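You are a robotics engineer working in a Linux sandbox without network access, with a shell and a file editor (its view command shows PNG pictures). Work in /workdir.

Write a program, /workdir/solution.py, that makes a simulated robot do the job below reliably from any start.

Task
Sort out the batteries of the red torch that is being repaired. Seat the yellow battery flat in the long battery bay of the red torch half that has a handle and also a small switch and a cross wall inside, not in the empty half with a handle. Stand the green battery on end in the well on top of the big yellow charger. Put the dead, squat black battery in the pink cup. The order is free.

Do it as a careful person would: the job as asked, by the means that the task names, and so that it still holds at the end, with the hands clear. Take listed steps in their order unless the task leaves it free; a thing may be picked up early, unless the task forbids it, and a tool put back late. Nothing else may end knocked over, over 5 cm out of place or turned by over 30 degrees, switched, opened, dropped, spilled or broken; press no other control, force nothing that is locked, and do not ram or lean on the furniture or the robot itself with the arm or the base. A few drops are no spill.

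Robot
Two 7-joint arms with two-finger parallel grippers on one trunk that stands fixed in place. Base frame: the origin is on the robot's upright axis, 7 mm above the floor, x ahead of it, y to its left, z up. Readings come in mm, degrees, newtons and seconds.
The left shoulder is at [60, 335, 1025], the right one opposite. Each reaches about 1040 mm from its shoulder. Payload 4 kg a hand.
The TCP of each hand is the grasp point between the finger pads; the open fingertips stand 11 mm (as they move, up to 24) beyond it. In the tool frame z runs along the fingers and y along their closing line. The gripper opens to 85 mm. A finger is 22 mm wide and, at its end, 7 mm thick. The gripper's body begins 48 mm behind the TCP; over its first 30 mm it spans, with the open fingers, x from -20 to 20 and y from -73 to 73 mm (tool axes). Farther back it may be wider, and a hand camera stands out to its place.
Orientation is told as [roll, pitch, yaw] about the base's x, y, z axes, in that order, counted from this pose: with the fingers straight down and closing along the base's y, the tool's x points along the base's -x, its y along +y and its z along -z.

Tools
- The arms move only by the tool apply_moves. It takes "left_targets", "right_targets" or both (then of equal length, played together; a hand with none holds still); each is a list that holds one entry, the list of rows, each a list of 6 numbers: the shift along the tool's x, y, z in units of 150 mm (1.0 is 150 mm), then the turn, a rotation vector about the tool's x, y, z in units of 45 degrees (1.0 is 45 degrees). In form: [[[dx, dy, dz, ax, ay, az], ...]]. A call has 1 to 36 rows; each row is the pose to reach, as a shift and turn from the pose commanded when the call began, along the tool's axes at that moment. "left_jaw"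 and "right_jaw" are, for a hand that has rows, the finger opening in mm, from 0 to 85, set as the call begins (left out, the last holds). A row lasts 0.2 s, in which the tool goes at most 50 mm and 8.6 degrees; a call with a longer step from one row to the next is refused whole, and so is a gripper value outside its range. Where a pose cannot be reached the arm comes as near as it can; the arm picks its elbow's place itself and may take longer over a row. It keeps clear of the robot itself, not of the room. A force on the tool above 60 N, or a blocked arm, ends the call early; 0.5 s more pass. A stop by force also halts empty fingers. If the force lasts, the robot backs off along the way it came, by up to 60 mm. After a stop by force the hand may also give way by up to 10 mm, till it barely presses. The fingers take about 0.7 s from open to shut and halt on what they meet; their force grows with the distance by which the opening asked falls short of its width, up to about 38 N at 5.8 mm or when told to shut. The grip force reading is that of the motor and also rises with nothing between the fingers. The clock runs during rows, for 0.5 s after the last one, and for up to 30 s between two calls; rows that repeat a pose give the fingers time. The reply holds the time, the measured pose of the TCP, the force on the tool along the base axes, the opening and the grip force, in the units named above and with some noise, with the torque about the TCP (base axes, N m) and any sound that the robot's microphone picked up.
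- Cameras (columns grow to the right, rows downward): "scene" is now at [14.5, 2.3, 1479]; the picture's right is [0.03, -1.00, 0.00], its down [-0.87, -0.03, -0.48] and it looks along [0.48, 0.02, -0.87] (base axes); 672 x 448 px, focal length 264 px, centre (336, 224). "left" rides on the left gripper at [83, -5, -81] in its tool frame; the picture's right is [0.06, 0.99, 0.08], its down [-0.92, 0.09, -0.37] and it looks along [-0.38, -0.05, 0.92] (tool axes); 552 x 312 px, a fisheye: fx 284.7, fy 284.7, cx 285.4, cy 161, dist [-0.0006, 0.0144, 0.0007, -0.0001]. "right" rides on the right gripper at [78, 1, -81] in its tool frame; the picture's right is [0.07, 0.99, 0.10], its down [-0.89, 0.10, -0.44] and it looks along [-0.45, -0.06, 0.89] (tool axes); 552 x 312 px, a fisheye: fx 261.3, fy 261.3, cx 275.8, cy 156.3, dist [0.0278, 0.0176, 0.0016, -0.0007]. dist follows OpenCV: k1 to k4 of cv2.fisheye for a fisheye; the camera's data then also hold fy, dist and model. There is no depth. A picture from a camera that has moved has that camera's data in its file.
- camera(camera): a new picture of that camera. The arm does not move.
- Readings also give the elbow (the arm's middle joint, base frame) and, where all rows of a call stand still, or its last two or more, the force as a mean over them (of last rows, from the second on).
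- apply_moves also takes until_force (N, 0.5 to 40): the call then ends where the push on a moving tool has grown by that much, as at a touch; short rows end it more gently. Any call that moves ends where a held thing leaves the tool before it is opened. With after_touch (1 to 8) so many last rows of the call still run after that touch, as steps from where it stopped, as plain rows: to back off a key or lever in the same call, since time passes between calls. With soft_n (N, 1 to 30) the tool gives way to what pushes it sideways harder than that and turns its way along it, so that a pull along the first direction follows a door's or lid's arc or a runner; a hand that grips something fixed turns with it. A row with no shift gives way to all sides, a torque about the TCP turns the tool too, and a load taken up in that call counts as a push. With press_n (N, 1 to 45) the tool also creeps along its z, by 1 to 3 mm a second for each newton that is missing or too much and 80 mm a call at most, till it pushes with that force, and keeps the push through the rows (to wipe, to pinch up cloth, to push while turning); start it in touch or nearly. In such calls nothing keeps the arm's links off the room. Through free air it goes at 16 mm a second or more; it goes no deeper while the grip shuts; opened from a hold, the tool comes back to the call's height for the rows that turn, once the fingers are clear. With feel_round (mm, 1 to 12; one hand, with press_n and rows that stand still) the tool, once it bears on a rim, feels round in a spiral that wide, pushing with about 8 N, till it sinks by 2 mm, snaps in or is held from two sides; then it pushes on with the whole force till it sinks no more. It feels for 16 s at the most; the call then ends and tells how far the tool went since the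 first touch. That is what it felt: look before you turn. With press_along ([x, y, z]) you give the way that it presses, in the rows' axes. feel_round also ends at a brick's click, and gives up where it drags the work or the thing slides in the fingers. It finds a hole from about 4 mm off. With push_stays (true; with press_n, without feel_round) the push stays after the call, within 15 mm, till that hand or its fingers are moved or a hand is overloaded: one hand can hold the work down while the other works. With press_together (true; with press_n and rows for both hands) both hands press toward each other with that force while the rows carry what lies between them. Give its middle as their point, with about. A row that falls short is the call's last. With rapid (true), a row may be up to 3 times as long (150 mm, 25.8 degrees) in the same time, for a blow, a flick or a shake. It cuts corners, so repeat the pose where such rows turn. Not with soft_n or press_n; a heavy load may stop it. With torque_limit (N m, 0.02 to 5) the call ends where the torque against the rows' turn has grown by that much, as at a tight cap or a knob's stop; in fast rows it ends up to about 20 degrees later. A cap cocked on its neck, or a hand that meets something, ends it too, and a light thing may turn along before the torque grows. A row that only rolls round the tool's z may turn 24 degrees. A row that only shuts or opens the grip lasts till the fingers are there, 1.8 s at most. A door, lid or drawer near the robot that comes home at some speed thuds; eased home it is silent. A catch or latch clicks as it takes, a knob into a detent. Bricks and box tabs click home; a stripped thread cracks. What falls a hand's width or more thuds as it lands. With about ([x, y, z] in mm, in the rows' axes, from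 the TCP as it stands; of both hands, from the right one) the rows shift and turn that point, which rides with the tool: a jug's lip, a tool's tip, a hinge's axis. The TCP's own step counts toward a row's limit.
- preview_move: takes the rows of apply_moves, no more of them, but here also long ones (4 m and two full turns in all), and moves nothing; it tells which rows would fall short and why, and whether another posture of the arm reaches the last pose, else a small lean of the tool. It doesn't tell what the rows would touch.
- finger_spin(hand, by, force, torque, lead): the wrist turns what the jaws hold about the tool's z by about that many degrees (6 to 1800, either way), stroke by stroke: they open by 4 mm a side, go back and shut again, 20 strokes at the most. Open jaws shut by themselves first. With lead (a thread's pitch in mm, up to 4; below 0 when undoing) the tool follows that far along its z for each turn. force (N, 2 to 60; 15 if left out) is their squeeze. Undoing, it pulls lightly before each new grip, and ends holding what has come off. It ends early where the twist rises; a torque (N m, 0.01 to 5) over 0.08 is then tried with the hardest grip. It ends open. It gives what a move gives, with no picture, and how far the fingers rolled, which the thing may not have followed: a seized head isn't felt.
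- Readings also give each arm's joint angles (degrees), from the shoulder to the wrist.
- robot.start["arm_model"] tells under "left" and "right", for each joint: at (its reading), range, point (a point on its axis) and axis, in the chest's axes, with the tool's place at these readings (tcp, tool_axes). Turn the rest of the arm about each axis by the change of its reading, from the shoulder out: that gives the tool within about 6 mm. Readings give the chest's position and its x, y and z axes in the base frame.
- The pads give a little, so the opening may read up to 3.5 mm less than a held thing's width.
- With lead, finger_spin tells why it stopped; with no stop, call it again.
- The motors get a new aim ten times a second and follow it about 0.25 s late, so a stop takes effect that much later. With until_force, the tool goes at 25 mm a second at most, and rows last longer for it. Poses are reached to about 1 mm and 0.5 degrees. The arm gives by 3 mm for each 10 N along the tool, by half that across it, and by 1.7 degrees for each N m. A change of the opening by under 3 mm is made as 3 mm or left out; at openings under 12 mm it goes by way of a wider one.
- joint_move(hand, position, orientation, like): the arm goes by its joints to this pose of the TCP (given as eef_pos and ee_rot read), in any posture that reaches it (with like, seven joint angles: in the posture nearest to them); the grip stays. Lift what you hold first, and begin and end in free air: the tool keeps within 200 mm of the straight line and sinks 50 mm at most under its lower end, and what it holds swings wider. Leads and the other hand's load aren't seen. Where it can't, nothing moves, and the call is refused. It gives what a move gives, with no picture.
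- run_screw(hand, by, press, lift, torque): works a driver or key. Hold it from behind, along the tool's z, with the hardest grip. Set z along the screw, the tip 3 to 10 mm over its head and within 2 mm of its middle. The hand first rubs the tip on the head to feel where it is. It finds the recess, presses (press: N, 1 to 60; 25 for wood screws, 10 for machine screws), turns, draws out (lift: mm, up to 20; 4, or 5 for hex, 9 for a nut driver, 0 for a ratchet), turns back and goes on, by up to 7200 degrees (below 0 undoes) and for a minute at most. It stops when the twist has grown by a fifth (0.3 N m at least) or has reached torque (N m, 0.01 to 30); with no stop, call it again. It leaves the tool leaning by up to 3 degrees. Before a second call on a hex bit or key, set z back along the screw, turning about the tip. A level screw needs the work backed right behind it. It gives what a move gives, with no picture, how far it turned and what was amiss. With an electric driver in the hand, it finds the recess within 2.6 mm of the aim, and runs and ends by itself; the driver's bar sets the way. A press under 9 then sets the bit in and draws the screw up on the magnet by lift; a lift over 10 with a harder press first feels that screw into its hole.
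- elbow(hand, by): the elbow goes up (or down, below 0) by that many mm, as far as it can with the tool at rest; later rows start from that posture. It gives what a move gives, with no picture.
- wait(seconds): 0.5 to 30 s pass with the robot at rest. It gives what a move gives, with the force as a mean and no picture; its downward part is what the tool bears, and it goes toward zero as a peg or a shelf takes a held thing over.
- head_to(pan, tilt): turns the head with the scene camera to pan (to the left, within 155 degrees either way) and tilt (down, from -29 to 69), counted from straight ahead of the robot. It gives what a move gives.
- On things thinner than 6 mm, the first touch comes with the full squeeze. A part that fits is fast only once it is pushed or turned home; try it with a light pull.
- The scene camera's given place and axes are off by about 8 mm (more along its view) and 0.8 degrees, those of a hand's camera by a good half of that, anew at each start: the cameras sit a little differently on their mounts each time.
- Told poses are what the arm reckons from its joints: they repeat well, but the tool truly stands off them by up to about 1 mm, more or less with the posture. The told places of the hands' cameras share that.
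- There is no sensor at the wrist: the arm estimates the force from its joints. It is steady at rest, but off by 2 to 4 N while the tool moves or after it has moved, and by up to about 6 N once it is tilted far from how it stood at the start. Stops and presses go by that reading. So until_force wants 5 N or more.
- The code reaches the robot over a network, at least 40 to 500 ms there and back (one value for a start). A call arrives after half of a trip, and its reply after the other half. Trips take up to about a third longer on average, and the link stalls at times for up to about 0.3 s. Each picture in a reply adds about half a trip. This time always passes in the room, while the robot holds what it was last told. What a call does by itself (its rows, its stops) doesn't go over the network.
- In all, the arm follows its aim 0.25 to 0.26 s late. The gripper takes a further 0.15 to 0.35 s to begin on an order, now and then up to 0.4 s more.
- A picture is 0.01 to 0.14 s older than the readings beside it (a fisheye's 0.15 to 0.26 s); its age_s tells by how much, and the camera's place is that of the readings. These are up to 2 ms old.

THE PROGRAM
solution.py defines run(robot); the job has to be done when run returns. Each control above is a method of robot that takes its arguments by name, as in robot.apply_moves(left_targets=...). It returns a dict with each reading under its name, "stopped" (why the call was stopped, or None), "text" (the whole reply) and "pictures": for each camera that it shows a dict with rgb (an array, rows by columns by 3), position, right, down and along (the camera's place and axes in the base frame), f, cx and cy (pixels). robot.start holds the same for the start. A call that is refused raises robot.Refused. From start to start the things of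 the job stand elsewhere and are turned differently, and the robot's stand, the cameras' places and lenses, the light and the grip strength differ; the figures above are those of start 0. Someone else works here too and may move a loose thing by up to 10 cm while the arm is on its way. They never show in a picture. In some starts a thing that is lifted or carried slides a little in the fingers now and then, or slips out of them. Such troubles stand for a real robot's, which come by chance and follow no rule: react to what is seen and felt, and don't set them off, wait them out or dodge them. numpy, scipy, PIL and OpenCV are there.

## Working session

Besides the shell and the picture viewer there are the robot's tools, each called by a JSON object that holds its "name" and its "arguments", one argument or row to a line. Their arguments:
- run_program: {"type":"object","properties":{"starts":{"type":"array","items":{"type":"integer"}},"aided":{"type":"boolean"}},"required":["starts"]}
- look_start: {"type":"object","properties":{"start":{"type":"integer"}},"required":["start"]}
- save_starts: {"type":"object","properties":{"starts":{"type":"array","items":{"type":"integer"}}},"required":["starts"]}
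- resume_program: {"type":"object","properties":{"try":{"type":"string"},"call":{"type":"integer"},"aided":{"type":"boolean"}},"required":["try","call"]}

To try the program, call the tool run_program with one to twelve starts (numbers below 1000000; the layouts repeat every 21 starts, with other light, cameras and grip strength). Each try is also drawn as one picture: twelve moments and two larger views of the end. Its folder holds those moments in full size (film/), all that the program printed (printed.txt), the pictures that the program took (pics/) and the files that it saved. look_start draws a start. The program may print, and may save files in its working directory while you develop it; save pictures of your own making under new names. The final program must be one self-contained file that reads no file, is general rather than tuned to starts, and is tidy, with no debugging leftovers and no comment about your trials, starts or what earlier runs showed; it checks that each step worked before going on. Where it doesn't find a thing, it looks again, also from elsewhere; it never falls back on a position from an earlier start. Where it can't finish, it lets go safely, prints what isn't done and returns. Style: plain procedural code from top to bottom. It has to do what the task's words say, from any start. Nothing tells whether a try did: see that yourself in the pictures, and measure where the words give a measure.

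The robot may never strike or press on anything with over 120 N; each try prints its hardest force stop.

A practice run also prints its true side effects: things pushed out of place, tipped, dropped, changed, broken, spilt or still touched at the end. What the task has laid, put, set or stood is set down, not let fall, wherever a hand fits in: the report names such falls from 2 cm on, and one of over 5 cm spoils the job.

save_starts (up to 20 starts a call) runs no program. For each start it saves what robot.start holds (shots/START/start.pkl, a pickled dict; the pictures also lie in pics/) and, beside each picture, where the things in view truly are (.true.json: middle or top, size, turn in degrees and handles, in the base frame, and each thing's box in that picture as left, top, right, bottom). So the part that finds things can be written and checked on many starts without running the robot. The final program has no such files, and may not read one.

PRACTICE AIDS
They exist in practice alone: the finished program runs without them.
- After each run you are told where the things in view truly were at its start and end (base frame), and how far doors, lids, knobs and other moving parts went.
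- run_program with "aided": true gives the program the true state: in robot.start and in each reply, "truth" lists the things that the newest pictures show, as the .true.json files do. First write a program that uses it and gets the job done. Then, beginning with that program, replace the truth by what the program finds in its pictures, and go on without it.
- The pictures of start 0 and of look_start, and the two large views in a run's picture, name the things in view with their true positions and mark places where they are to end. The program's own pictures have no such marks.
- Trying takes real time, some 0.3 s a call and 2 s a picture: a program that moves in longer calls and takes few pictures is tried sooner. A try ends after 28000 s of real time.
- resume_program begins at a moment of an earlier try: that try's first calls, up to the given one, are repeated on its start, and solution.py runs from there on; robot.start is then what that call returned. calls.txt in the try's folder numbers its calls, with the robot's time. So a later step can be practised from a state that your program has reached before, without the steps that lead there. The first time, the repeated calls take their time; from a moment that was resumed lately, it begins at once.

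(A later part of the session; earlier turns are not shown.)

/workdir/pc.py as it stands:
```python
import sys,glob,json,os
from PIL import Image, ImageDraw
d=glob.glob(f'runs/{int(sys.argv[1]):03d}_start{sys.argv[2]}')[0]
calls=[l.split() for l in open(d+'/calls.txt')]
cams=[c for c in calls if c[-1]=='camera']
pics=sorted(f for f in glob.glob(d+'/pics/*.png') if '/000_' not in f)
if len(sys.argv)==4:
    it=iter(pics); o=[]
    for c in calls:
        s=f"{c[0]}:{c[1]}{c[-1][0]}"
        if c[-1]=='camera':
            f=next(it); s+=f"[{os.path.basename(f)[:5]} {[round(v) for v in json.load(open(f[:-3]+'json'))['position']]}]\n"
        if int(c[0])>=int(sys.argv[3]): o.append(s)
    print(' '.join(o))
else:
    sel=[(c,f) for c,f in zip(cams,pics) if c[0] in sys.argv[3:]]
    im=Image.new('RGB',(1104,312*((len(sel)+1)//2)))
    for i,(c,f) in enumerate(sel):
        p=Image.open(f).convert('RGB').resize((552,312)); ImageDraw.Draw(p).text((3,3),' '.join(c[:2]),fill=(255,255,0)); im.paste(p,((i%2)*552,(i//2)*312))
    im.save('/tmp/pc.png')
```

```bash
cd /workdir; python3 pc.py 33 96 100; echo; echo ------; python3 pc.py 33 102 40; ls runs/033_start102/film; head -5 runs/033_start96/calls.txt
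```

```text
100:234.8a 101:237.1a 102:238.7a 103:240.2a 104:242.5a 105:245.2j 106:247.7j 107:249.3w 108:249.6c[136_l [587, 684, 1071]]
 109:251.6j 110:253.2w 111:253.6c[139_l [631, 605, 1070]]
 112:257.6j 113:259.2w 114:259.6c[143_l [602, 254, 1026]]
 115:261.8j 116:263.3w 117:263.7c[146_l [582, 166, 1025]]
 118:267.9j 119:270.7j 120:273.5j 121:276.1j 122:277.7w 123:278.1c[153_r [637, -105, 1035]]
 124:280.1j 125:281.6w 126:282.0c[156_r [664, -191, 1036]]
 127:287.0j 128:289.7j 129:292.2a 130:296.0j 131:298.9j 132:305.0a 133:306.6w 134:307.1c[166_l [672, -158, 943]]
 135:311.2a 136:313.6a 137:315.5a 138:316.8w 139:318.3a 140:321.0a 141:324.0j 142:326.7j 143:328.2w 144:328.6c[177_l [596, 246, 1025]]
 145:330.8j 146:332.4w 147:332.8c[180_l [574, 159, 1025]]
 148:336.4j 149:339.2j 150:342.0j 151:344.5j 152:346.0w 153:346.5c[187_r [640, -110, 1035]]
 154:348.4j 155:350.0w 156:350.4c[190_r [666, -196, 1035]]
 157:355.4j 158:358.1j 159:360.4a 160:364.1j 161:367.2j 162:373.3a 163:374.8w 164:375.2c[199_l [669, -162, 943]]
 165:379.2a 166:381.7a 167:384.1a 168:388.4j 169:393.1j 170:400.1a 171:401.8w 172:402.1c[209_l [591, 178, 947]]
 173:403.9a 174:405.6a 175:408.3a 176:410.4a 177:413.2a 178:414.6w 179:415.8a 180:418.1a 181:420.5a 182:422.9a 183:424.4a 184:427.0a 185:428.6a 186:430.5a 187:433.1a 188:438.3j 189:439.9w 190:440.3c[228_l [594, 245, 1026]]
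 191:442.4j 192:444.0w 193:444.4c[231_l [572, 158, 1026]]
 194:448.1j 195:450.9j 196:454.6j 197:456.2w 198:456.6c[237_r [716, -350, 1080]]
 199:458.5j 200:460.1w 201:460.4c[240_r [707, -439, 1080]]
 202:464.5j 203:466.0w 204:466.3c[243_r [598, -167, 1035]]
 205:468.4j 206:470.0w 207:470.4c[246_r [617, -255, 1036]]
 208:477.5a 209:482.5j 210:488.5a 211:490.0w 212:490.4c[252_r [720, -230, 889]]
 213:495.1a 214:497.6a 215:499.2a 216:502.6j 217:503.9w 218:505.9a 219:508.7a 220:511.8j 221:513.5w 222:513.9c[263_r [708, -359, 1080]]
 223:515.7j 224:517.3w 225:517.6c[266_r [698, -449, 1080]]
 226:520.5j 227:522.0w 228:522.4c[269_r [606, -162, 1035]]
 229:524.6j 230:526.1w 231:526.5c[272_r [626, -250, 1035]]
 232:529.3j 233:531.0w 234:531.4c[276_r [653, -19, 1036]]
 235:533.3j 236:535.0w 237:535.4c[279_r [689, -102, 1036]]
 238:539.5j 239:542.3j 240:543.7h 241:545.3w 242:545.7c[284_s [28, 0, 1494]]
 243:549.8j 244:552.2j 245:553.8w 246:554.2c[288_l [802, 166, 1026]]
 247:555.9j 248:557.5w 249:557.8c[291_l [776, 80, 1026]]
 250:560.8j 251:562.4w 252:562.8c[294_l [874, 194, 1025]]
 253:564.5j 254:566.0w 255:566.4c[297_l [854, 106, 1025]]
 256:570.1j 257:572.6j 258:575.7j 259:577.2w 260:577.8c[303_r [834, -510, 1036]]
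 261:579.5j 262:581.1w 263:581.5c[306_r [809, -597, 1036]]
 264:585.2j 265:586.8w 266:587.2c[309_r [878, -545, 1035]]
 267:589.0j 268:590.6w 269:590.9c[312_r [850, -632, 1035]]
 270:595.1j 271:597.5j 272:599.2h 273:600.8w 274:601.1c[317_s [20, 36, 1494]]
 275:604.5h 276:606.1w 277:606.4c[320_s [20, -35, 1494]]
 278:610.6j 279:613.5j 280:615.0w 281:615.4c[324_r [602, -252, 1035]]
 282:617.6j 283:619.1w 284:619.5c[327_r [608, -341, 1035]]
 285:622.3j 286:623.9w 287:624.3c[330_r [585, -53, 1035]]
 288:626.4j 289:628.0w 290:628.3c[333_r [621, -136, 1035]]
 291:631.0j 292:632.5w 293:632.9c[336_r [762, -250, 1035]]
 294:634.7j 295:636.3w 296:636.6c[339_r [766, -341, 1035]]
 297:639.2j 298:640.8w 299:641.2c[343_r [749, -52, 1035]]
 300:642.9j 301:644.5w 302:644.9c[346_r [778, -137, 1035]]
 303:648.0j 304:649.6w 305:650.0c[349_r [619, -454, 1035]]
 306:652.2j 307:653.7w 308:654.1c[352_r [592, -541, 1036]]
 309:657.2j 310:658.9w 311:659.3c[355_r [685, -490, 1036]]
 312:662.0j 313:663.7w 314:664.0c[358_r [656, -575, 1035]]
 315:668.7j 316:671.5j 317:674.1j 318:675.7w 319:676.1c[364_l [615, 144, 1026]]
 320:678.3j 321:679.9w 322:680.3c[367_l [579, 61, 1025]]
 323:683.1j 324:684.7w 325:685.1c[370_l [752, 236, 1025]]
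 326:686.9j 327:688.5w 328:688.9c[373_l [733, 148, 1025]]
 329:691.9j 330:694.7j 331:698.3j 332:699.8w 333:700.2c[378_r [776, -454, 1035]]
 334:702.2j 335:703.8w 336:704.2c[381_r [756, -541, 1035]]
 337:706.5j 338:708.1w 339:708.5c[384_r [811, -509, 1035]]
 340:710.5j 341:712.1w 342:712.5c[388_r [785, -596, 1036]]
 343:716.4j 344:720.9j 345:722.7w 346:723.1c[392_l [599, 347, 1026]]
 347:725.4j 348:727.0w 349:727.3c[395_l [594, 257, 1026]]
 350:730.0j 351:731.6w 352:732.0c[398_l [663, 379, 1025]]
 353:734.0j 354:735.6w 355:736.1c[401_l [663, 289, 1026]]
 356:739.3j 357:742.0j 358:745.2j 359:746.7w 360:747.1c[406_r [786, -658, 1035]]
 361:748.8j 362:750.3w 363:750.8c[410_r [745, -738, 1035]]
 364:754.0j 365:755.6w 366:756.0c[413_r [811, -533, 1034]]
 367:758.5j 368:760.0w 369:760.4c[416_r [782, -617, 1036]]
 370:764.3j 371:768.0j 372:769.5w 373:769.9c[420_l [759, 346, 1026]]
 374:771.7j 375:773.4w 376:773.8c[423_l [754, 256, 1025]]
 377:776.4j 378:777.9w 379:778.3c[426_l [673, 378, 1025]]
 380:780.2j 381:781.9w 382:782.2c[429_l [672, 288, 1025]]
 383:785.4j 384:786.9w 385:787.3c[432_l [583, 543, 1026]]
 386:789.4j 387:791.0w 388:791.3c[436_l [609, 458, 1026]]
 389:794.1j 390:795.6w 391:796.0c[439_l [720, 412, 1025]]
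 392:798.0j 393:799.7w 394:800.0c[442_l [725, 322, 1026]]
 395:803.3j 396:804.9w 397:805.2c[445_l [746, 544, 1025]]
 398:807.9j 399:809.5w 400:809.9c[448_l [766, 458, 1025]]
 401:812.9j 402:814.4w 403:814.7c[451_l [722, 412, 1026]]
 404:816.6j 405:818.2w 406:818.5c[454_l [726, 323, 1025]]
 407:822.0j 408:823.6w 409:824.0c[457_l [571, 737, 1025]]
 410:826.6j 411:828.2w 412:828.6c[460_l [621, 662, 1025]]
 413:832.4j 414:834.0w 415:834.3c[464_l [439, 580, 1026]]
 416:837.0j 417:838.7w 418:839.1c[467_l [481, 500, 1025]]
 419:843.8j 420:845.4w 421:845.8c[470_l [735, 740, 1025]]
 422:847.7j 423:849.2w 424:849.6c[473_l [777, 660, 1025]]
 425:852.3j 426:853.8w 427:854.2c[476_l [600, 870, 1026]]
 428:856.1j 429:857.6w 430:858.0c[479_l [660, 802, 1026]]
 431:861.0j 432:862.6w 433:863.0c[482_l [588, 684, 1071]]
 434:865.1j 435:866.7w 436:867.1c[485_l [632, 606, 1070]]
 437:870.5j 438:872.1w 439:872.4c[488_l [595, 248, 1026]]
 440:874.6j 441:876.2w 442:876.7c[491_l [573, 162, 1026]]
 443:880.3j 444:883.0j 445:886.8j 446:888.4w 447:888.7c[497_r [709, -359, 1080]]
 448:890.6j 449:892.3w 450:892.6c[500_r [699, -448, 1080]]
 451:896.5j 452:898.1w 453:898.4c[503_r [599, -167, 1035]]
 454:900.6j 455:902.1w 456:902.5c[506_r [618, -255, 1035]]
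 457:905.8j 458:907.3w 459:907.7c[509_r [655, -22, 1036]]
 460:909.7j 461:911.3w 462:911.7c[512_r [691, -104, 1036]]
 463:915.2j 464:917.9j 465:919.7h 466:921.2w 467:921.6c[517_s [28, 0, 1494]]
 468:927.0j 469:928.5w 470:928.9c[520_r [852, -522, 1036]]
 471:931.4j 472:933.0w 473:933.4c[523_r [827, -608, 1035]]
 474:936.1a 475:937.6a 476:939.2w 477:939.5c[528_r [874, -621, 1028]]
 478:941.3a 479:942.9w 480:943.2c[532_r [874, -624, 1028]]
 481:956.4j 482:958.7j

------
40:78.1c[051_r [646, -594, 1031]]
 41:79.9j 42:81.3w 43:81.5c[054_r [680, -500, 1030]]
 44:85.5j 45:87.9j 46:90.0j 47:91.5a 48:92.9w 49:93.1c[062_r [592, -684, 1031]]
 50:94.3a 51:95.9j 52:97.5j 53:98.9w 54:99.2c[068_r [655, -549, 1031]]
 55:102.2j 56:103.6w 57:103.9c[072_r [744, -442, 1030]]
 58:111.2j 59:112.7w 60:112.9c[076_r [666, -690, 1030]]
 61:115.8j 62:117.2w 63:117.5c[080_r [665, -554, 1031]]
 64:119.5j 65:121.0a 66:122.4w 67:122.6c[084_r [704, -410, 1032]]
 68:138.9j 69:143.7j 70:147.5j 71:148.9w 72:149.1c[091_l [503, 708, 1077]]
 73:150.9j 74:152.3w 75:152.5c[094_l [555, 635, 1077]]
 76:155.9j 77:157.3w 78:157.4c[098_l [561, 475, 1032]]
 79:159.5j 80:160.9w 81:161.1c[101_l [577, 386, 1032]]
 82:165.3a 83:168.4j 84:171.5j 85:177.3a 86:178.9w 87:179.1c[109_l [565, 412, 957]]
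 88:183.6a 89:185.7a 90:187.9a 91:192.9j 92:195.7j 93:198.4j 94:199.6a 95:201.0w 96:201.2c[120_l [457, 744, 912]]
 97:202.6a 98:208.1a 99:210.2a 100:211.8a 101:213.0a 102:215.3a 103:217.8j 104:220.5j 105:221.9w 106:222.1c[132_l [539, 720, 1076]]
 107:223.8j 108:225.2w 109:225.4c[135_l [589, 645, 1076]]
 110:229.0j 111:230.4w 112:230.6c[138_l [599, 315, 1032]]
 113:232.6j 114:234.1w 115:234.3c[142_l [587, 226, 1031]]
 116:238.3j 117:240.9j 118:243.5j 119:245.9j 120:247.3w 121:247.5c[149_r [604, -41, 1031]]
 122:249.3j 123:250.7w 124:250.9c[152_r [641, -123, 1030]]
 125:255.5j 126:258.1j 127:260.4a 128:263.7j 129:266.5j 130:272.4a 131:273.8w 132:274.0c[161_l [708, -107, 944]]
 133:277.9a 134:280.0a 135:282.2a 136:286.2j 137:290.5j 138:297.2a 139:298.6w 140:299.1c[171_l [597, 196, 946]]
 141:300.5a 142:302.0a 143:304.5a 144:306.4a 145:308.4a 146:309.6w 147:310.6a 148:313.1a 149:315.3a 150:317.7a 151:319.0a 152:321.5a 153:322.8a 154:324.5a 155:327.1a 156:332.2j 157:333.6w 158:333.8c[191_l [600, 298, 1032]]
 159:335.9j 160:337.2w 161:337.4c[194_l [586, 209, 1031]]
 162:341.2j 163:343.9j 164:345.1h 165:346.4w 166:346.7c[199_s [28, 0, 1494]]
 167:348.5h 168:349.9w 169:350.1c[202_s [20, 35, 1494]]
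 170:352.1h 171:353.6w 172:353.7c[205_s [20, -35, 1494]]
 173:358.3j 174:359.7w 175:359.9c[208_r [706, -288, 1076]]
 176:362.3j 177:363.7w 178:363.9c[211_r [705, -377, 1075]]
 179:368.5j 180:369.9w 181:370.1c[214_r [576, -106, 1030]]
 182:372.0j 183:373.4w 184:373.7c[218_r [606, -191, 1031]]
 185:380.8a 186:385.7j 187:391.4a 188:392.8w 189:393.0c[223_r [717, -174, 888]]
 190:397.5a 191:399.8a 192:401.3a 193:403.2j 194:405.0j 195:408.1j 196:409.8j 197:411.5j 198:413.6j 199:416.3j 200:418.8a 201:420.2w 202:420.4c[238_r [577, -89, 929]]
 203:421.6a 204:424.7a 205:425.9w 206:428.0a 207:430.4a 208:432.5a 209:435.5j 210:438.6j 211:442.2j 212:443.6w 213:443.9c[250_r [702, -304, 1076]]
 214:445.7j 215:447.1w 216:447.3c[253_r [700, -394, 1075]]
 217:450.3j 218:451.7w 219:451.9c[256_r [612, -49, 1030]]
 220:454.4j 221:455.8w 222:456.0c[259_r [647, -130, 1030]]
 223:460.1a 224:464.0j 225:468.9a 226:470.3w 227:470.5c[265_r [627, -14, 941]]
 228:473.9a 229:476.1a 230:478.2a 231:482.3j 232:483.7w 233:483.9c[271_r [781, -349, 1013]]
 234:485.2a 235:491.7a 236:493.6a 237:494.9a 238:497.2a 239:499.7a 240:501.0a 241:503.5a 242:506.2j 243:507.6w 244:507.9c[283_r [703, -304, 1076]]
 245:509.5j 246:511.0w 247:511.2c[286_r [700, -394, 1076]]
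 248:515.1j 249:518.8j 250:520.2w 251:520.4c[291_l [539, 719, 1077]]
 252:522.1j 253:523.5w 254:523.7c[294_l [590, 645, 1076]]
 255:526.8j 256:528.2w 257:528.4c[297_l [596, 301, 1032]]
 258:530.4j 259:531.8w 260:532.0c[300_l [583, 212, 1032]]
 261:535.4j 262:538.2j 263:541.9j 264:543.3w 265:543.5c[305_r [705, -304, 1076]]
 266:545.1j 267:546.5w 268:546.7c[308_r [702, -393, 1076]]
 269:550.5j
00_0s.png
01_23s.png
02_55s.png
03_86s.png
04_111s.png
05_156s.png
06_198s.png
07_247s.png
08_313s.png
09_373s.png
10_469s.png
11_551s.png
1 6.6 s joint_move
2 10.7 s joint_move
3 14.6 s joint_move
4 16.1 s head_to
5 17.7 s wait
```

```bash
cd /workdir; cat src/c_job.py
```

```text
# ---------------------------------------------------------------- choosing grips and places

TARGETS = {"green battery": "charger", "yellow battery": "torch", "black battery": "cup"}
MOST_COST = 100  # a plan that costs more is not tried
SHORT_MOVES = [shift(x, y) for x in range(-75, 76, 15) for y in range(-75, 76, 15)]
BAY_PITCH = 13  # lifts the battery's front over the cross wall while its rear is in the bay


def up_axis(pose):
    """The index of the body axis nearest to the vertical, and its upward direction in the body frame."""
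    index = int(np.argmax(abs(pose[2, :3])))
    return index, np.eye(3)[index] * np.sign(pose[2, index])


def final_poses(job, name, pose):
    """Where the battery may end, each with a cost that favours terminals toward the contacts."""
    index, up = up_axis(pose)
    if name == "green battery":
        return [(cost, shift(z=79.5) @ turn("z", yaw) @ turn("y", pitch))
                for pitch, cost in ((90, 0), (-90, 15)) for yaw in (0, 180)]
    if name == "yellow battery" and index == 2:
        return [(cost, shift(z=20) @ turn("z", yaw) @ turn("x", 0 if up[2] > 0 else 180))
                for yaw, cost in ((0, 0), (180, 15))]
    if name == "black battery" and index != 2:
        return [(0, shift(z=27) @ turn("z", yaw) @ upright_on(up)) for yaw in range(0, 360, 30)]
    return []


def upright_on(up):
    """A turn that points this body direction upward."""
    pose = np.eye(4)
    pose[:3, :3] = np.roll(up, 1), np.cross(up, np.roll(up, 1)), up
    return pose


def place_cost(job, name, goal):
    """A cost for a place that is far from where the battery lay, is not bare, or is near the bench's edge."""
    half, pose = SHAPES[name]["half"], job["things"][name]["pose"]
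    foot = patch(goal, -half - 7, half + 7)
    foot = foot[np.argsort(foot[:, 2])[:len(foot) // 7]] * (1, 1, 0) + (0, 0, job["bench"])
    own = (abs(carry(inv(pose), foot + (0, 0, 10))) < half + 3).all(1)
    bare = np.max([resample(likeness(pic, "bench"), project(pic, foot)[None])[0] for pic in job["views"][name]], 0)
    cost = 25 * np.mean((1 - bare) * ~own) + norm((goal - pose)[:2, 3]) / 50
    return cost + max(0, 85 - on_bench(job, goal[:, 3])) / 7 + crowding(job, foot + (0, 0, 10), name) / 5


def interim_poses(job, name, pose):
    """The best places close by where the battery can be set on another face, but never on its terminals."""
    faces = [(0, (0, 0, 1)), (0, (0, 0, -1))] if up_axis(pose)[0] == 0 else [(0, (1, 0, 0))]
    if name == "black battery":  # short enough to be gripped over its terminals, though less firmly
        faces += [(20, (0, 1, 0)), (20, (0, -1, 0))]
    options = []
    for (cost, up), yaw in itertools.product(faces, range(0, 360, 30)):
        rest = shift(*pose[:2, 3], job["bench"] + abs(SHAPES[name]["half"] @ up)) @ turn("z", yaw) @ upright_on(up)
        places = [(cost + place_cost(job, name, move @ rest), move @ rest) for move in SHORT_MOVES]
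        options += sorted(places, key=lambda place: place[0])[:3]
    return options


def grips(name, pose, goal):
    """Tool poses in the battery's frame from which it can be both taken up and put down, with cost and width."""
    half = SHAPES[name]["half"]
    (first, up), (second, later_up) = up_axis(pose), up_axis(goal)
    if up @ later_up < 0:
        return
    for closing, side in itertools.product(set(np.flatnonzero(half < 35)) - {first, second}, (1, -1)):
        width = 2 * half[closing] + 3.5 * (closing == 0)  # the terminals stand out
        frame = np.eye(4)
        frame[:3, 1], frame[:3, 2] = side * np.eye(3)[closing], up
        frame[:3, 0] = np.cross(frame[:3, 1], up)
        if first != second:
            corner = shift(*(up + later_up) * (half - (19, 19 if closing == 0 else 13, 12)))
            for lean in range(15, 76, 5):
                tilt = turn("y", lean * (later_up @ frame[:3, 0]))
                grip = corner @ frame @ tilt @ UPRIGHT @ shift(z=-10)
                end_on = name != "black battery" and grip[0, 0] * grip[0, 3] > 0  # the camera would see just the end
                yield (lean / 15 - 3) ** 2 + 30 * end_on, grip, width
        else:
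            depth = {"yellow battery": 19, "black battery": 13, "green battery": 28}[name]
            tilts = [0] if name == "black battery" else range(-35, 26, 5)
            for along, tilt in itertools.product((0, 14, -14, 28, -28) if name == "yellow battery" else [0], tilts):
                rearward = max(0, -along * goal[0, 0])  # that end goes down first, and the fingers must clear the wall
                tips = up * (half[first] - depth + 11 * np.sin(np.radians(abs(tilt))) + rearward / 5) + (along, 0, 0)
                grip = shift(*tips) @ frame @ turn("y", tilt) @ UPRIGHT @ shift(z=-fingertip(width))
                yield (tilt / 15) ** 2 + abs(along) / 2 + (frame[0, 0] < -0.5), grip, width


def tipped(ahead, lift, pitch):
    """In the torch's frame, a move of the seated battery's lower rear edge and a turn that raises its front."""
    return shift(ahead - 47.5, 0, lift + 5) @ turn("y", -pitch) @ shift(47.5, 0, -5)


def awkwardness(job, hand, tool, rise, opening, name):
    """A cost for coming down to a tool pose, from the arm's limits, the things around and earlier failures."""
    local = hand_points(opening)
    points = carry(tool, local)
    body = points[local[:, 2] < -40]
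    cost = strain(hand, tool, rise)[0] + crowding(job, points, name) + max(0, job["bench"] + 28 - body[:, 2].min()) / 4
    cost += 30 * any(depth_in(job, other, body).max() > 5 for other in job["things"] if other != name)
    for blocked in job["blocked"]:
        change = shift(z=-20) @ inv(blocked) @ tool @ shift(z=20)
        cost += max(0, 30 - norm(change[:3, 3]) - 25 * norm(change[[0, 2], 1]) - 15 * norm(change[:2, 2]))
    return cost


def choose_plan(job, name, target):
    """The cheapest hand, grip and goal; with no target the goal is on the bench."""
    pose = job["things"][name]["pose"]
    base = job["things"][target]["pose"] if target else np.eye(4)
    height = {"torch": TRAVEL_HEIGHT, "charger": 105, "cup": 110}.get(target, 50)
    ends = {"torch": [(shift(z=8), height), (tipped(0, 8, BAY_PITCH), 25)], "cup": [(shift(z=60), height)]}
    best = {"cost": MOST_COST}
    for goal_cost, goal in (final_poses if target else interim_poses)(job, name, pose):
        stations = [(pose, height)] + [(base @ end @ goal, rise) for end, rise in ends.get(target, [(shift(), height)])]
        if target is None:  # the hand turns low over the bench
            stations += [(shift(z=height - 5) @ passed, 0) for passed in between(pose, goal, (0.25, 0.5, 0.75))]
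        for (grip_cost, grip, width), hand in itertools.product(grips(name, pose, goal), HANDS):
            if target == "cup" and width > 40:  # jaws that wide jam in the cup
                continue
            cost = goal_cost + grip_cost
            if target is None:  # the place is free to choose, so leave the jaws ample room to open
                cost += 2 * crowding(job, carry(goal @ grip, hand_points(width + 20)), name)
            for station, rise in stations:
                if cost < best["cost"]:
                    cost += awkwardness(job, hand, station @ grip, rise, width + 10, name)
            if cost < best["cost"]:
                best = {"cost": cost, "hand": hand, "grip": grip, "width": width, "goal": goal}
    return dict(best, name=name, target=target, height=height) if "hand" in best else None


# ---------------------------------------------------------------- taking up and putting down

def still_there(job, pic, name):
    """Checks a thing's pose against a picture from close by and corrects it. False if it seems to have been moved."""
    thing, best = job["things"][name], (0.0, None)
    for x, y in ((0, 0), (4, 0), (-4, 0), (0, 4), (0, -4)):
        pose, _, hits = fit_edges([pic], name, shift(x, y) @ thing["pose"], [2, 2, 1, 0, 0, 1, 0],
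                                  scale=thing["scale"])
        if share_of(hits) > best[0] + 0.05 and max(apart(pose, thing["pose"])) < 8:
            best = share_of(hits), pose
    if best[0] > 0.5:
        remember(job, name, best[1], thing["scale"])
        return True
    doubted, job["doubted"][name] = job["doubted"].get(name), thing["pose"]
    return doubted is not None and apart(doubted, thing["pose"])[0] < 4  # it has since been found there again


def holds(job, plan):
    """True while the jaws stand at the battery's width; a lost one is next sought under the hand."""
    hand = plan["hand"]
    if hand in job["held"] and job["reply"]["stopped"]:
        job["reply"] = job["robot"].wait(seconds=0.5)
    if hand in job["held"] and abs(opening_of(job, hand) - plan["width"]) > 5:
        print(f"The {plan['name']} slipped out of the fingers.")
        remember(job, plan["name"], tool_pose(job, hand) @ job["held"].pop(hand)[1], 1.0)
    return hand in job["held"]


def measure_hold(job, plan, pic):
    """Finds how the battery now sits between the fingers, where it may have slid or swung."""
    name, hold = job["held"][plan["hand"]]
    tool, pads = tool_pose(job, plan["hand"]), shift(z=12)
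    freedom = [5, 2, 5, 0.3, 5, 0.3, 0]
    best = 0, hold
    for drop, angle in itertools.product((0, 6), (0, -12, 12, -25, 25, -45, 45)):
        start = shift(z=-drop) @ tool @ pads @ turn("y", angle) @ inv(pads) @ hold
        pose, _, hits = fit_edges([pic], name, start, freedom, tool[:3, :3], job["things"][name]["scale"], search=12)
        distance, angle = apart(pose, tool @ hold)
        merit = (hits.sum() - 0.5 * (~hits).sum()) * (1 - distance / 150 - angle / 150)
        if merit > best[0] and (abs(carry(inv(pose) @ tool, (0, 0, 12))) < SHAPES[name]["half"] + 10).all():
            best = merit, inv(tool) @ pose
    job["held"][plan["hand"]] = name, best[1]


def take_up(job, plan):
    name, hand, grip = plan["name"], plan["hand"], plan["grip"]
    tool = job["things"][name]["pose"] @ grip
    top = carry(job["things"][name]["pose"], corners(*SHAPES[name]["bounds"]))[:, 2].max()
    if travel(job, hand, raised(tool, hand_points(plan["width"]), top + 25), jaw=plan["width"] + 14):
        if not still_there(job, take_picture(job, hand), name):
            return False
        tool = job["things"][name]["pose"] @ grip
        if creep(job, hand, tool, 8) or apart(tool, tool_pose(job, hand))[0] < 3:
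            set_jaw(job, hand, 0)
            if abs(opening_of(job, hand) - plan["width"]) < 4:
                job["held"][hand] = name, inv(grip)
                job["taken from"] = job["things"][name]["pose"]
                return True
            set_jaw(job, hand, plan["width"] + 14)
    job["blocked"].append(tool)
    return False


def draw_inward(job, plan):
    """Takes a battery that lay near the bench's edge farther in, low down, before it is carried high."""
    name, hand, pose = plan["name"], plan["hand"], job["taken from"]
    if plan["target"] is None or on_bench(job, pose[:, 3]) > 65:
        return True
    lifted, points = shift(z=40) @ job["aim"][hand], moving_points(job, hand)
    costs = [place_cost(job, name, move @ pose) + strain(hand, move @ lifted, plan["height"] - 40)[0] / 10
             + sum(crowding(job, carry(tool, points), name) for tool in between(lifted, move @ lifted, (0.5, 1)))
             for move in SHORT_MOVES]
    if min(costs) < MOST_COST and go(job, hand, lifted):
        creep(job, hand, SHORT_MOVES[np.argmin(costs)] @ lifted, 10)
    return holds(job, plan)


def tool_for(job, plan, pose):
    """The tool pose that brings the held battery to this pose."""
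    return pose @ inv(job["held"][plan["hand"]][1])


def goal_of(job, plan):
    return job["things"][plan["target"]]["pose"] @ plan["goal"] if plan["target"] else plan["goal"]


def bring_over(job, plan, lift):
    """Carries the battery to this height over its goal, checking there how it sits and where the goal is."""
    hand, target = plan["hand"], plan["target"]
    for _ in range(4):
        arrived = travel(job, hand, tool_for(job, plan, shift(z=lift) @ goal_of(job, plan)), plan["height"])
        if not holds(job, plan) or not arrived:
            return False
        pic = take_picture(job, hand)
        if plan["name"] != "black battery":  # which has room to spare wherever it goes
            measure_hold(job, plan, pic)
        hide_load(job, hand, pic)
        there = target is None or still_there(job, pic, target)
        if not there and not (locate(job, target) and holds(job, plan)):
            return False
        tool = tool_for(job, plan, shift(z=lift) @ goal_of(job, plan))
        if awkwardness(job, hand, tool, 0, plan["width"], plan["name"]) > MOST_COST:
            return False
        if there:
            return go(job, hand, tool) and holds(job, plan)
    return False


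def height_left(job, plan):
    """How far the held battery is still above its goal."""
    return (tool_pose(job, plan["hand"]) @ job["held"][plan["hand"]][1])[2, 3] - goal_of(job, plan)[2, 3]


def let_go(job, plan, wider):
    hand = plan["hand"]
    set_jaw(job, hand, opening_of(job, hand) + wider)
    name, hold = job["held"].pop(hand)
    remember(job, name, tool_pose(job, hand) @ hold, job["things"][name]["scale"])


def put_on_bench(job, plan):
    if bring_over(job, plan, 25):
        creep(job, plan["hand"], tool_for(job, plan, shift(z=-3) @ goal_of(job, plan)), 6)
    if not holds(job, plan):
        return False
    if apart(tool_pose(job, plan["hand"]), tool_for(job, plan, goal_of(job, plan)))[0] > 12:
        job["blocked"].append(tool_for(job, plan, goal_of(job, plan)))
        return False
    let_go(job, plan, 14)
    return True


def turn_over(job, plan):
    """Sets the battery down on another face, by way of the upright, so that the wrist does not sweep round."""
    halfway = between(job["aim"][plan["hand"]], tool_for(job, plan, plan["goal"]), [0.6])[0]
    return travel(job, plan["hand"], shift(z=65) @ halfway, plan["height"]) and put_on_bench(job, plan)


def put_in_well(job, plan):
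    """Lowers the battery into the well; where it meets the rim, the hand feels round for the opening."""
    hand = plan["hand"]
    for _ in range(3):
        if not bring_over(job, plan, 68):
            return False
        creep(job, hand, tool_for(job, plan, shift(z=-3) @ goal_of(job, plan)), 7)
        if holds(job, plan) and height_left(job, plan) >= 12:
            aim = job["aim"][hand]
            follow(job, hand, [aim] * 10, press_n=8, feel_round=6, press_along=(-aim[2, :3]).tolist())
        if not holds(job, plan):
            return False
        if height_left(job, plan) < 12:
            let_go(job, plan, 16)
            return go(job, hand, shift(z=15) @ job["aim"][hand] @ shift(z=-35))
        go(job, hand, shift(z=68 - height_left(job, plan)) @ job["aim"][hand], 10)
    return False


def put_in_cup(job, plan):
    """Lowers the battery as far as the fingers fit into the cup, and narrows them before they come out."""
    hand = plan["hand"]
    for _ in range(3):
        if not bring_over(job, plan, 105):
            return False
        tool = tool_for(job, plan, goal_of(job, plan))
        rim = job["bench"] + 90 * job["things"]["cup"]["scale"]
        tool[2, 3] = max(tool[2, 3], rim - 34 + fingertip(plan["width"]))
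        creep(job, hand, tool, 6)
        if not holds(job, plan):
            return False
        if height_left(job, plan) < 35:
            let_go(job, plan, 3.5)
            go(job, hand, shift(z=5) @ job["aim"][hand], 5)
            set_jaw(job, hand, 20)
            if opening_of(job, hand) > 26:
                set_jaw(job, hand, plan["width"] + 5)
            return go(job, hand, shift(z=50) @ job["aim"][hand], 10)
        go(job, hand, shift(z=105 - height_left(job, plan)) @ job["aim"][hand], 10)
    return False


def put_in_bay(job, plan):
    """Sets the rear end in ahead of the low rib, draws it back to the rib, then lowers the front and presses."""
    hand = plan["hand"]
    for offset in (0, -2, 2):
        if not bring_over(job, plan, 40):
            return False
        torch = job["things"]["torch"]["pose"] @ shift(offset)
        steps = (3.5, 28, BAY_PITCH), (3.5, 2.5, BAY_PITCH), (-2, 2.5, BAY_PITCH), (-2, 2, 0)
        above, ahead, back, level = (tool_for(job, plan, torch @ tipped(*step) @ plan["goal"]) for step in steps)
        if go(job, hand, above) and creep(job, hand, ahead, 6) and go(job, hand, back, 2):
            creep(job, hand, level, 6)
        if not holds(job, plan):
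            return False
        if height_left(job, plan) < 13:
            go(job, hand, shift(z=1.5) @ job["aim"][hand])
            let_go(job, plan, 8)
            go(job, hand, shift(z=35) @ job["aim"][hand], 10)
            return press_home(job, hand)
        go(job, hand, shift(z=25) @ job["aim"][hand], 10)
    return False


def press_home(job, hand):
    """Presses the yellow battery down between rib and contact springs with the shut fingers."""
    set_jaw(job, hand, 0)
    tips = carry(job["aim"][hand], [(-11, 0, fingertip(0)), (11, 0, fingertip(0))])
    spot = carry(job["things"]["torch"]["pose"], (15, 0, 35))
    touch = shift(*(spot - (*tips.mean(0)[:2], tips[:, 2].min()))) @ job["aim"][hand]
    go(job, hand, shift(z=18) @ touch)
    creep(job, hand, shift(z=-7) @ touch, 15)
    return go(job, hand, shift(z=30) @ touch)


def put_back(job, plan):
    """Sets a battery that is still in the hand down where it was taken from."""
    if holds(job, plan):
        hand, back = plan["hand"], dict(plan, target=None, goal=job["taken from"])
        if not put_on_bench(job, back) and holds(job, back):
            creep(job, hand, shift(z=-height_left(job, back) - 3) @ job["aim"][hand], 6)
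            let_go(job, back, 14)


# ---------------------------------------------------------------- the job

def sits_right(job, name, pose):
    """Whether a battery in this pose lies flat in the bay, stands in the well or is in the cup."""
    local = abs(job["things"][TARGETS[name]]["inverse"] @ pose)
    x, y, z = local[:3, 3]
    if name == "yellow battery":
        return x < 4 and y < 6 and abs(z - 20) < 2.5 and local[2, 2] > np.cos(np.radians(3)) and local[0, 0] > 0.98
    if name == "green battery":
        return x < 9 and y < 9 and abs(z - 79.5) < 6 and local[2, 0] > np.cos(np.radians(12))
    return np.hypot(x, y) < 25 and z < 45


def is_in_place(job, name):
    """Judges from the latest views of its target whether a battery is where it belongs."""
    target = TARGETS[name]
    pics, base = job["views"][target], job["things"][target]["pose"]
    if target == "cup":
        return colour_at(pics, "black", patch(base, (-10, -10, 36), (10, 10, 36))) > 0.5
    if target == "torch":
        plays, freedom, rim = [shift(y=y) for y in (0, 3, -3)], [3, 3, 5, 6, 6, 4, 0], 28
    else:
        plays = [shift(0, y, 32) @ turn("y", lean) @ shift(z=-32) for y in (0, 3, -3) for lean in (0, 4, -4, 7, -7)]
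        freedom, rim = [4, 4, 8, 2, 2, 8, 0], 80
    for play, (_, goal) in itertools.product(plays, final_poses(job, name, np.eye(4))):
        pose, _, hits = fit_edges(pics, name, base @ play @ goal, freedom, above=job["bench"] + rim)
        if share_of(hits) > 0.6 and sits_right(job, name, pose):
            remember(job, name, pose, 1.0)
            return True
    return False


def sort_battery(job, name):
    """Looks, plans, takes up and puts down, again and again till the battery is seen in its place."""
    target = TARGETS[name]
    put = {"charger": put_in_well, "cup": put_in_cup, "torch": put_in_bay, None: turn_over}
    for attempts_left in range(7, -1, -1):
        if not locate(job, target):
            print(f"The {target} is not to be found.")
            return False
        if is_in_place(job, name):
            return True
        if not attempts_left:
            break
        if not locate(job, name):
            print(f"The {name} is not to be found.")
            return False
        if sits_right(job, name, job["things"][name]["pose"]):
            return True
        map_clutter(job, job["survey"] + job["views"][target] + job["views"][name])
        plan = choose_plan(job, name, target) or choose_plan(job, name, None)
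        if plan is None:
            print(f"No hand can take the {name} where it lies.")
            return False
        try:
            if take_up(job, plan) and draw_inward(job, plan):
                put[plan["target"]](job, plan)
        finally:
            put_back(job, plan)
    return False


def run(robot):
    job = {"robot": robot, "reply": robot.start, "bench": ROUGH_BENCH, "things": {}, "views": {}, "held": {},
           "doubted": {}, "blocked": [], "at work": set(HANDS),
           "fix": {camera: np.zeros(6) for camera in (*HANDS, "scene")}}
    job["aim"] = {hand: tool_pose(job, hand) for hand in HANDS}
    done = dict.fromkeys(TARGETS, False)
    try:
        job["scene"] = view_scene(job)
        if calibrate(job):
            for name in 2 * list(TARGETS):  # the second round makes sure that all is still in place
                done[name] = sort_battery(job, name)
        else:
            print("The bench was not recognised.")
        for hand in sorted(job["at work"]):
            park(job, hand)
    except robot.Refused as refusal:
        print("The robot refused a move:", refusal)
    for name, target in TARGETS.items():
        print("Done:" if done[name] else "Not done:", f"the {name} into the {target}.")
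```

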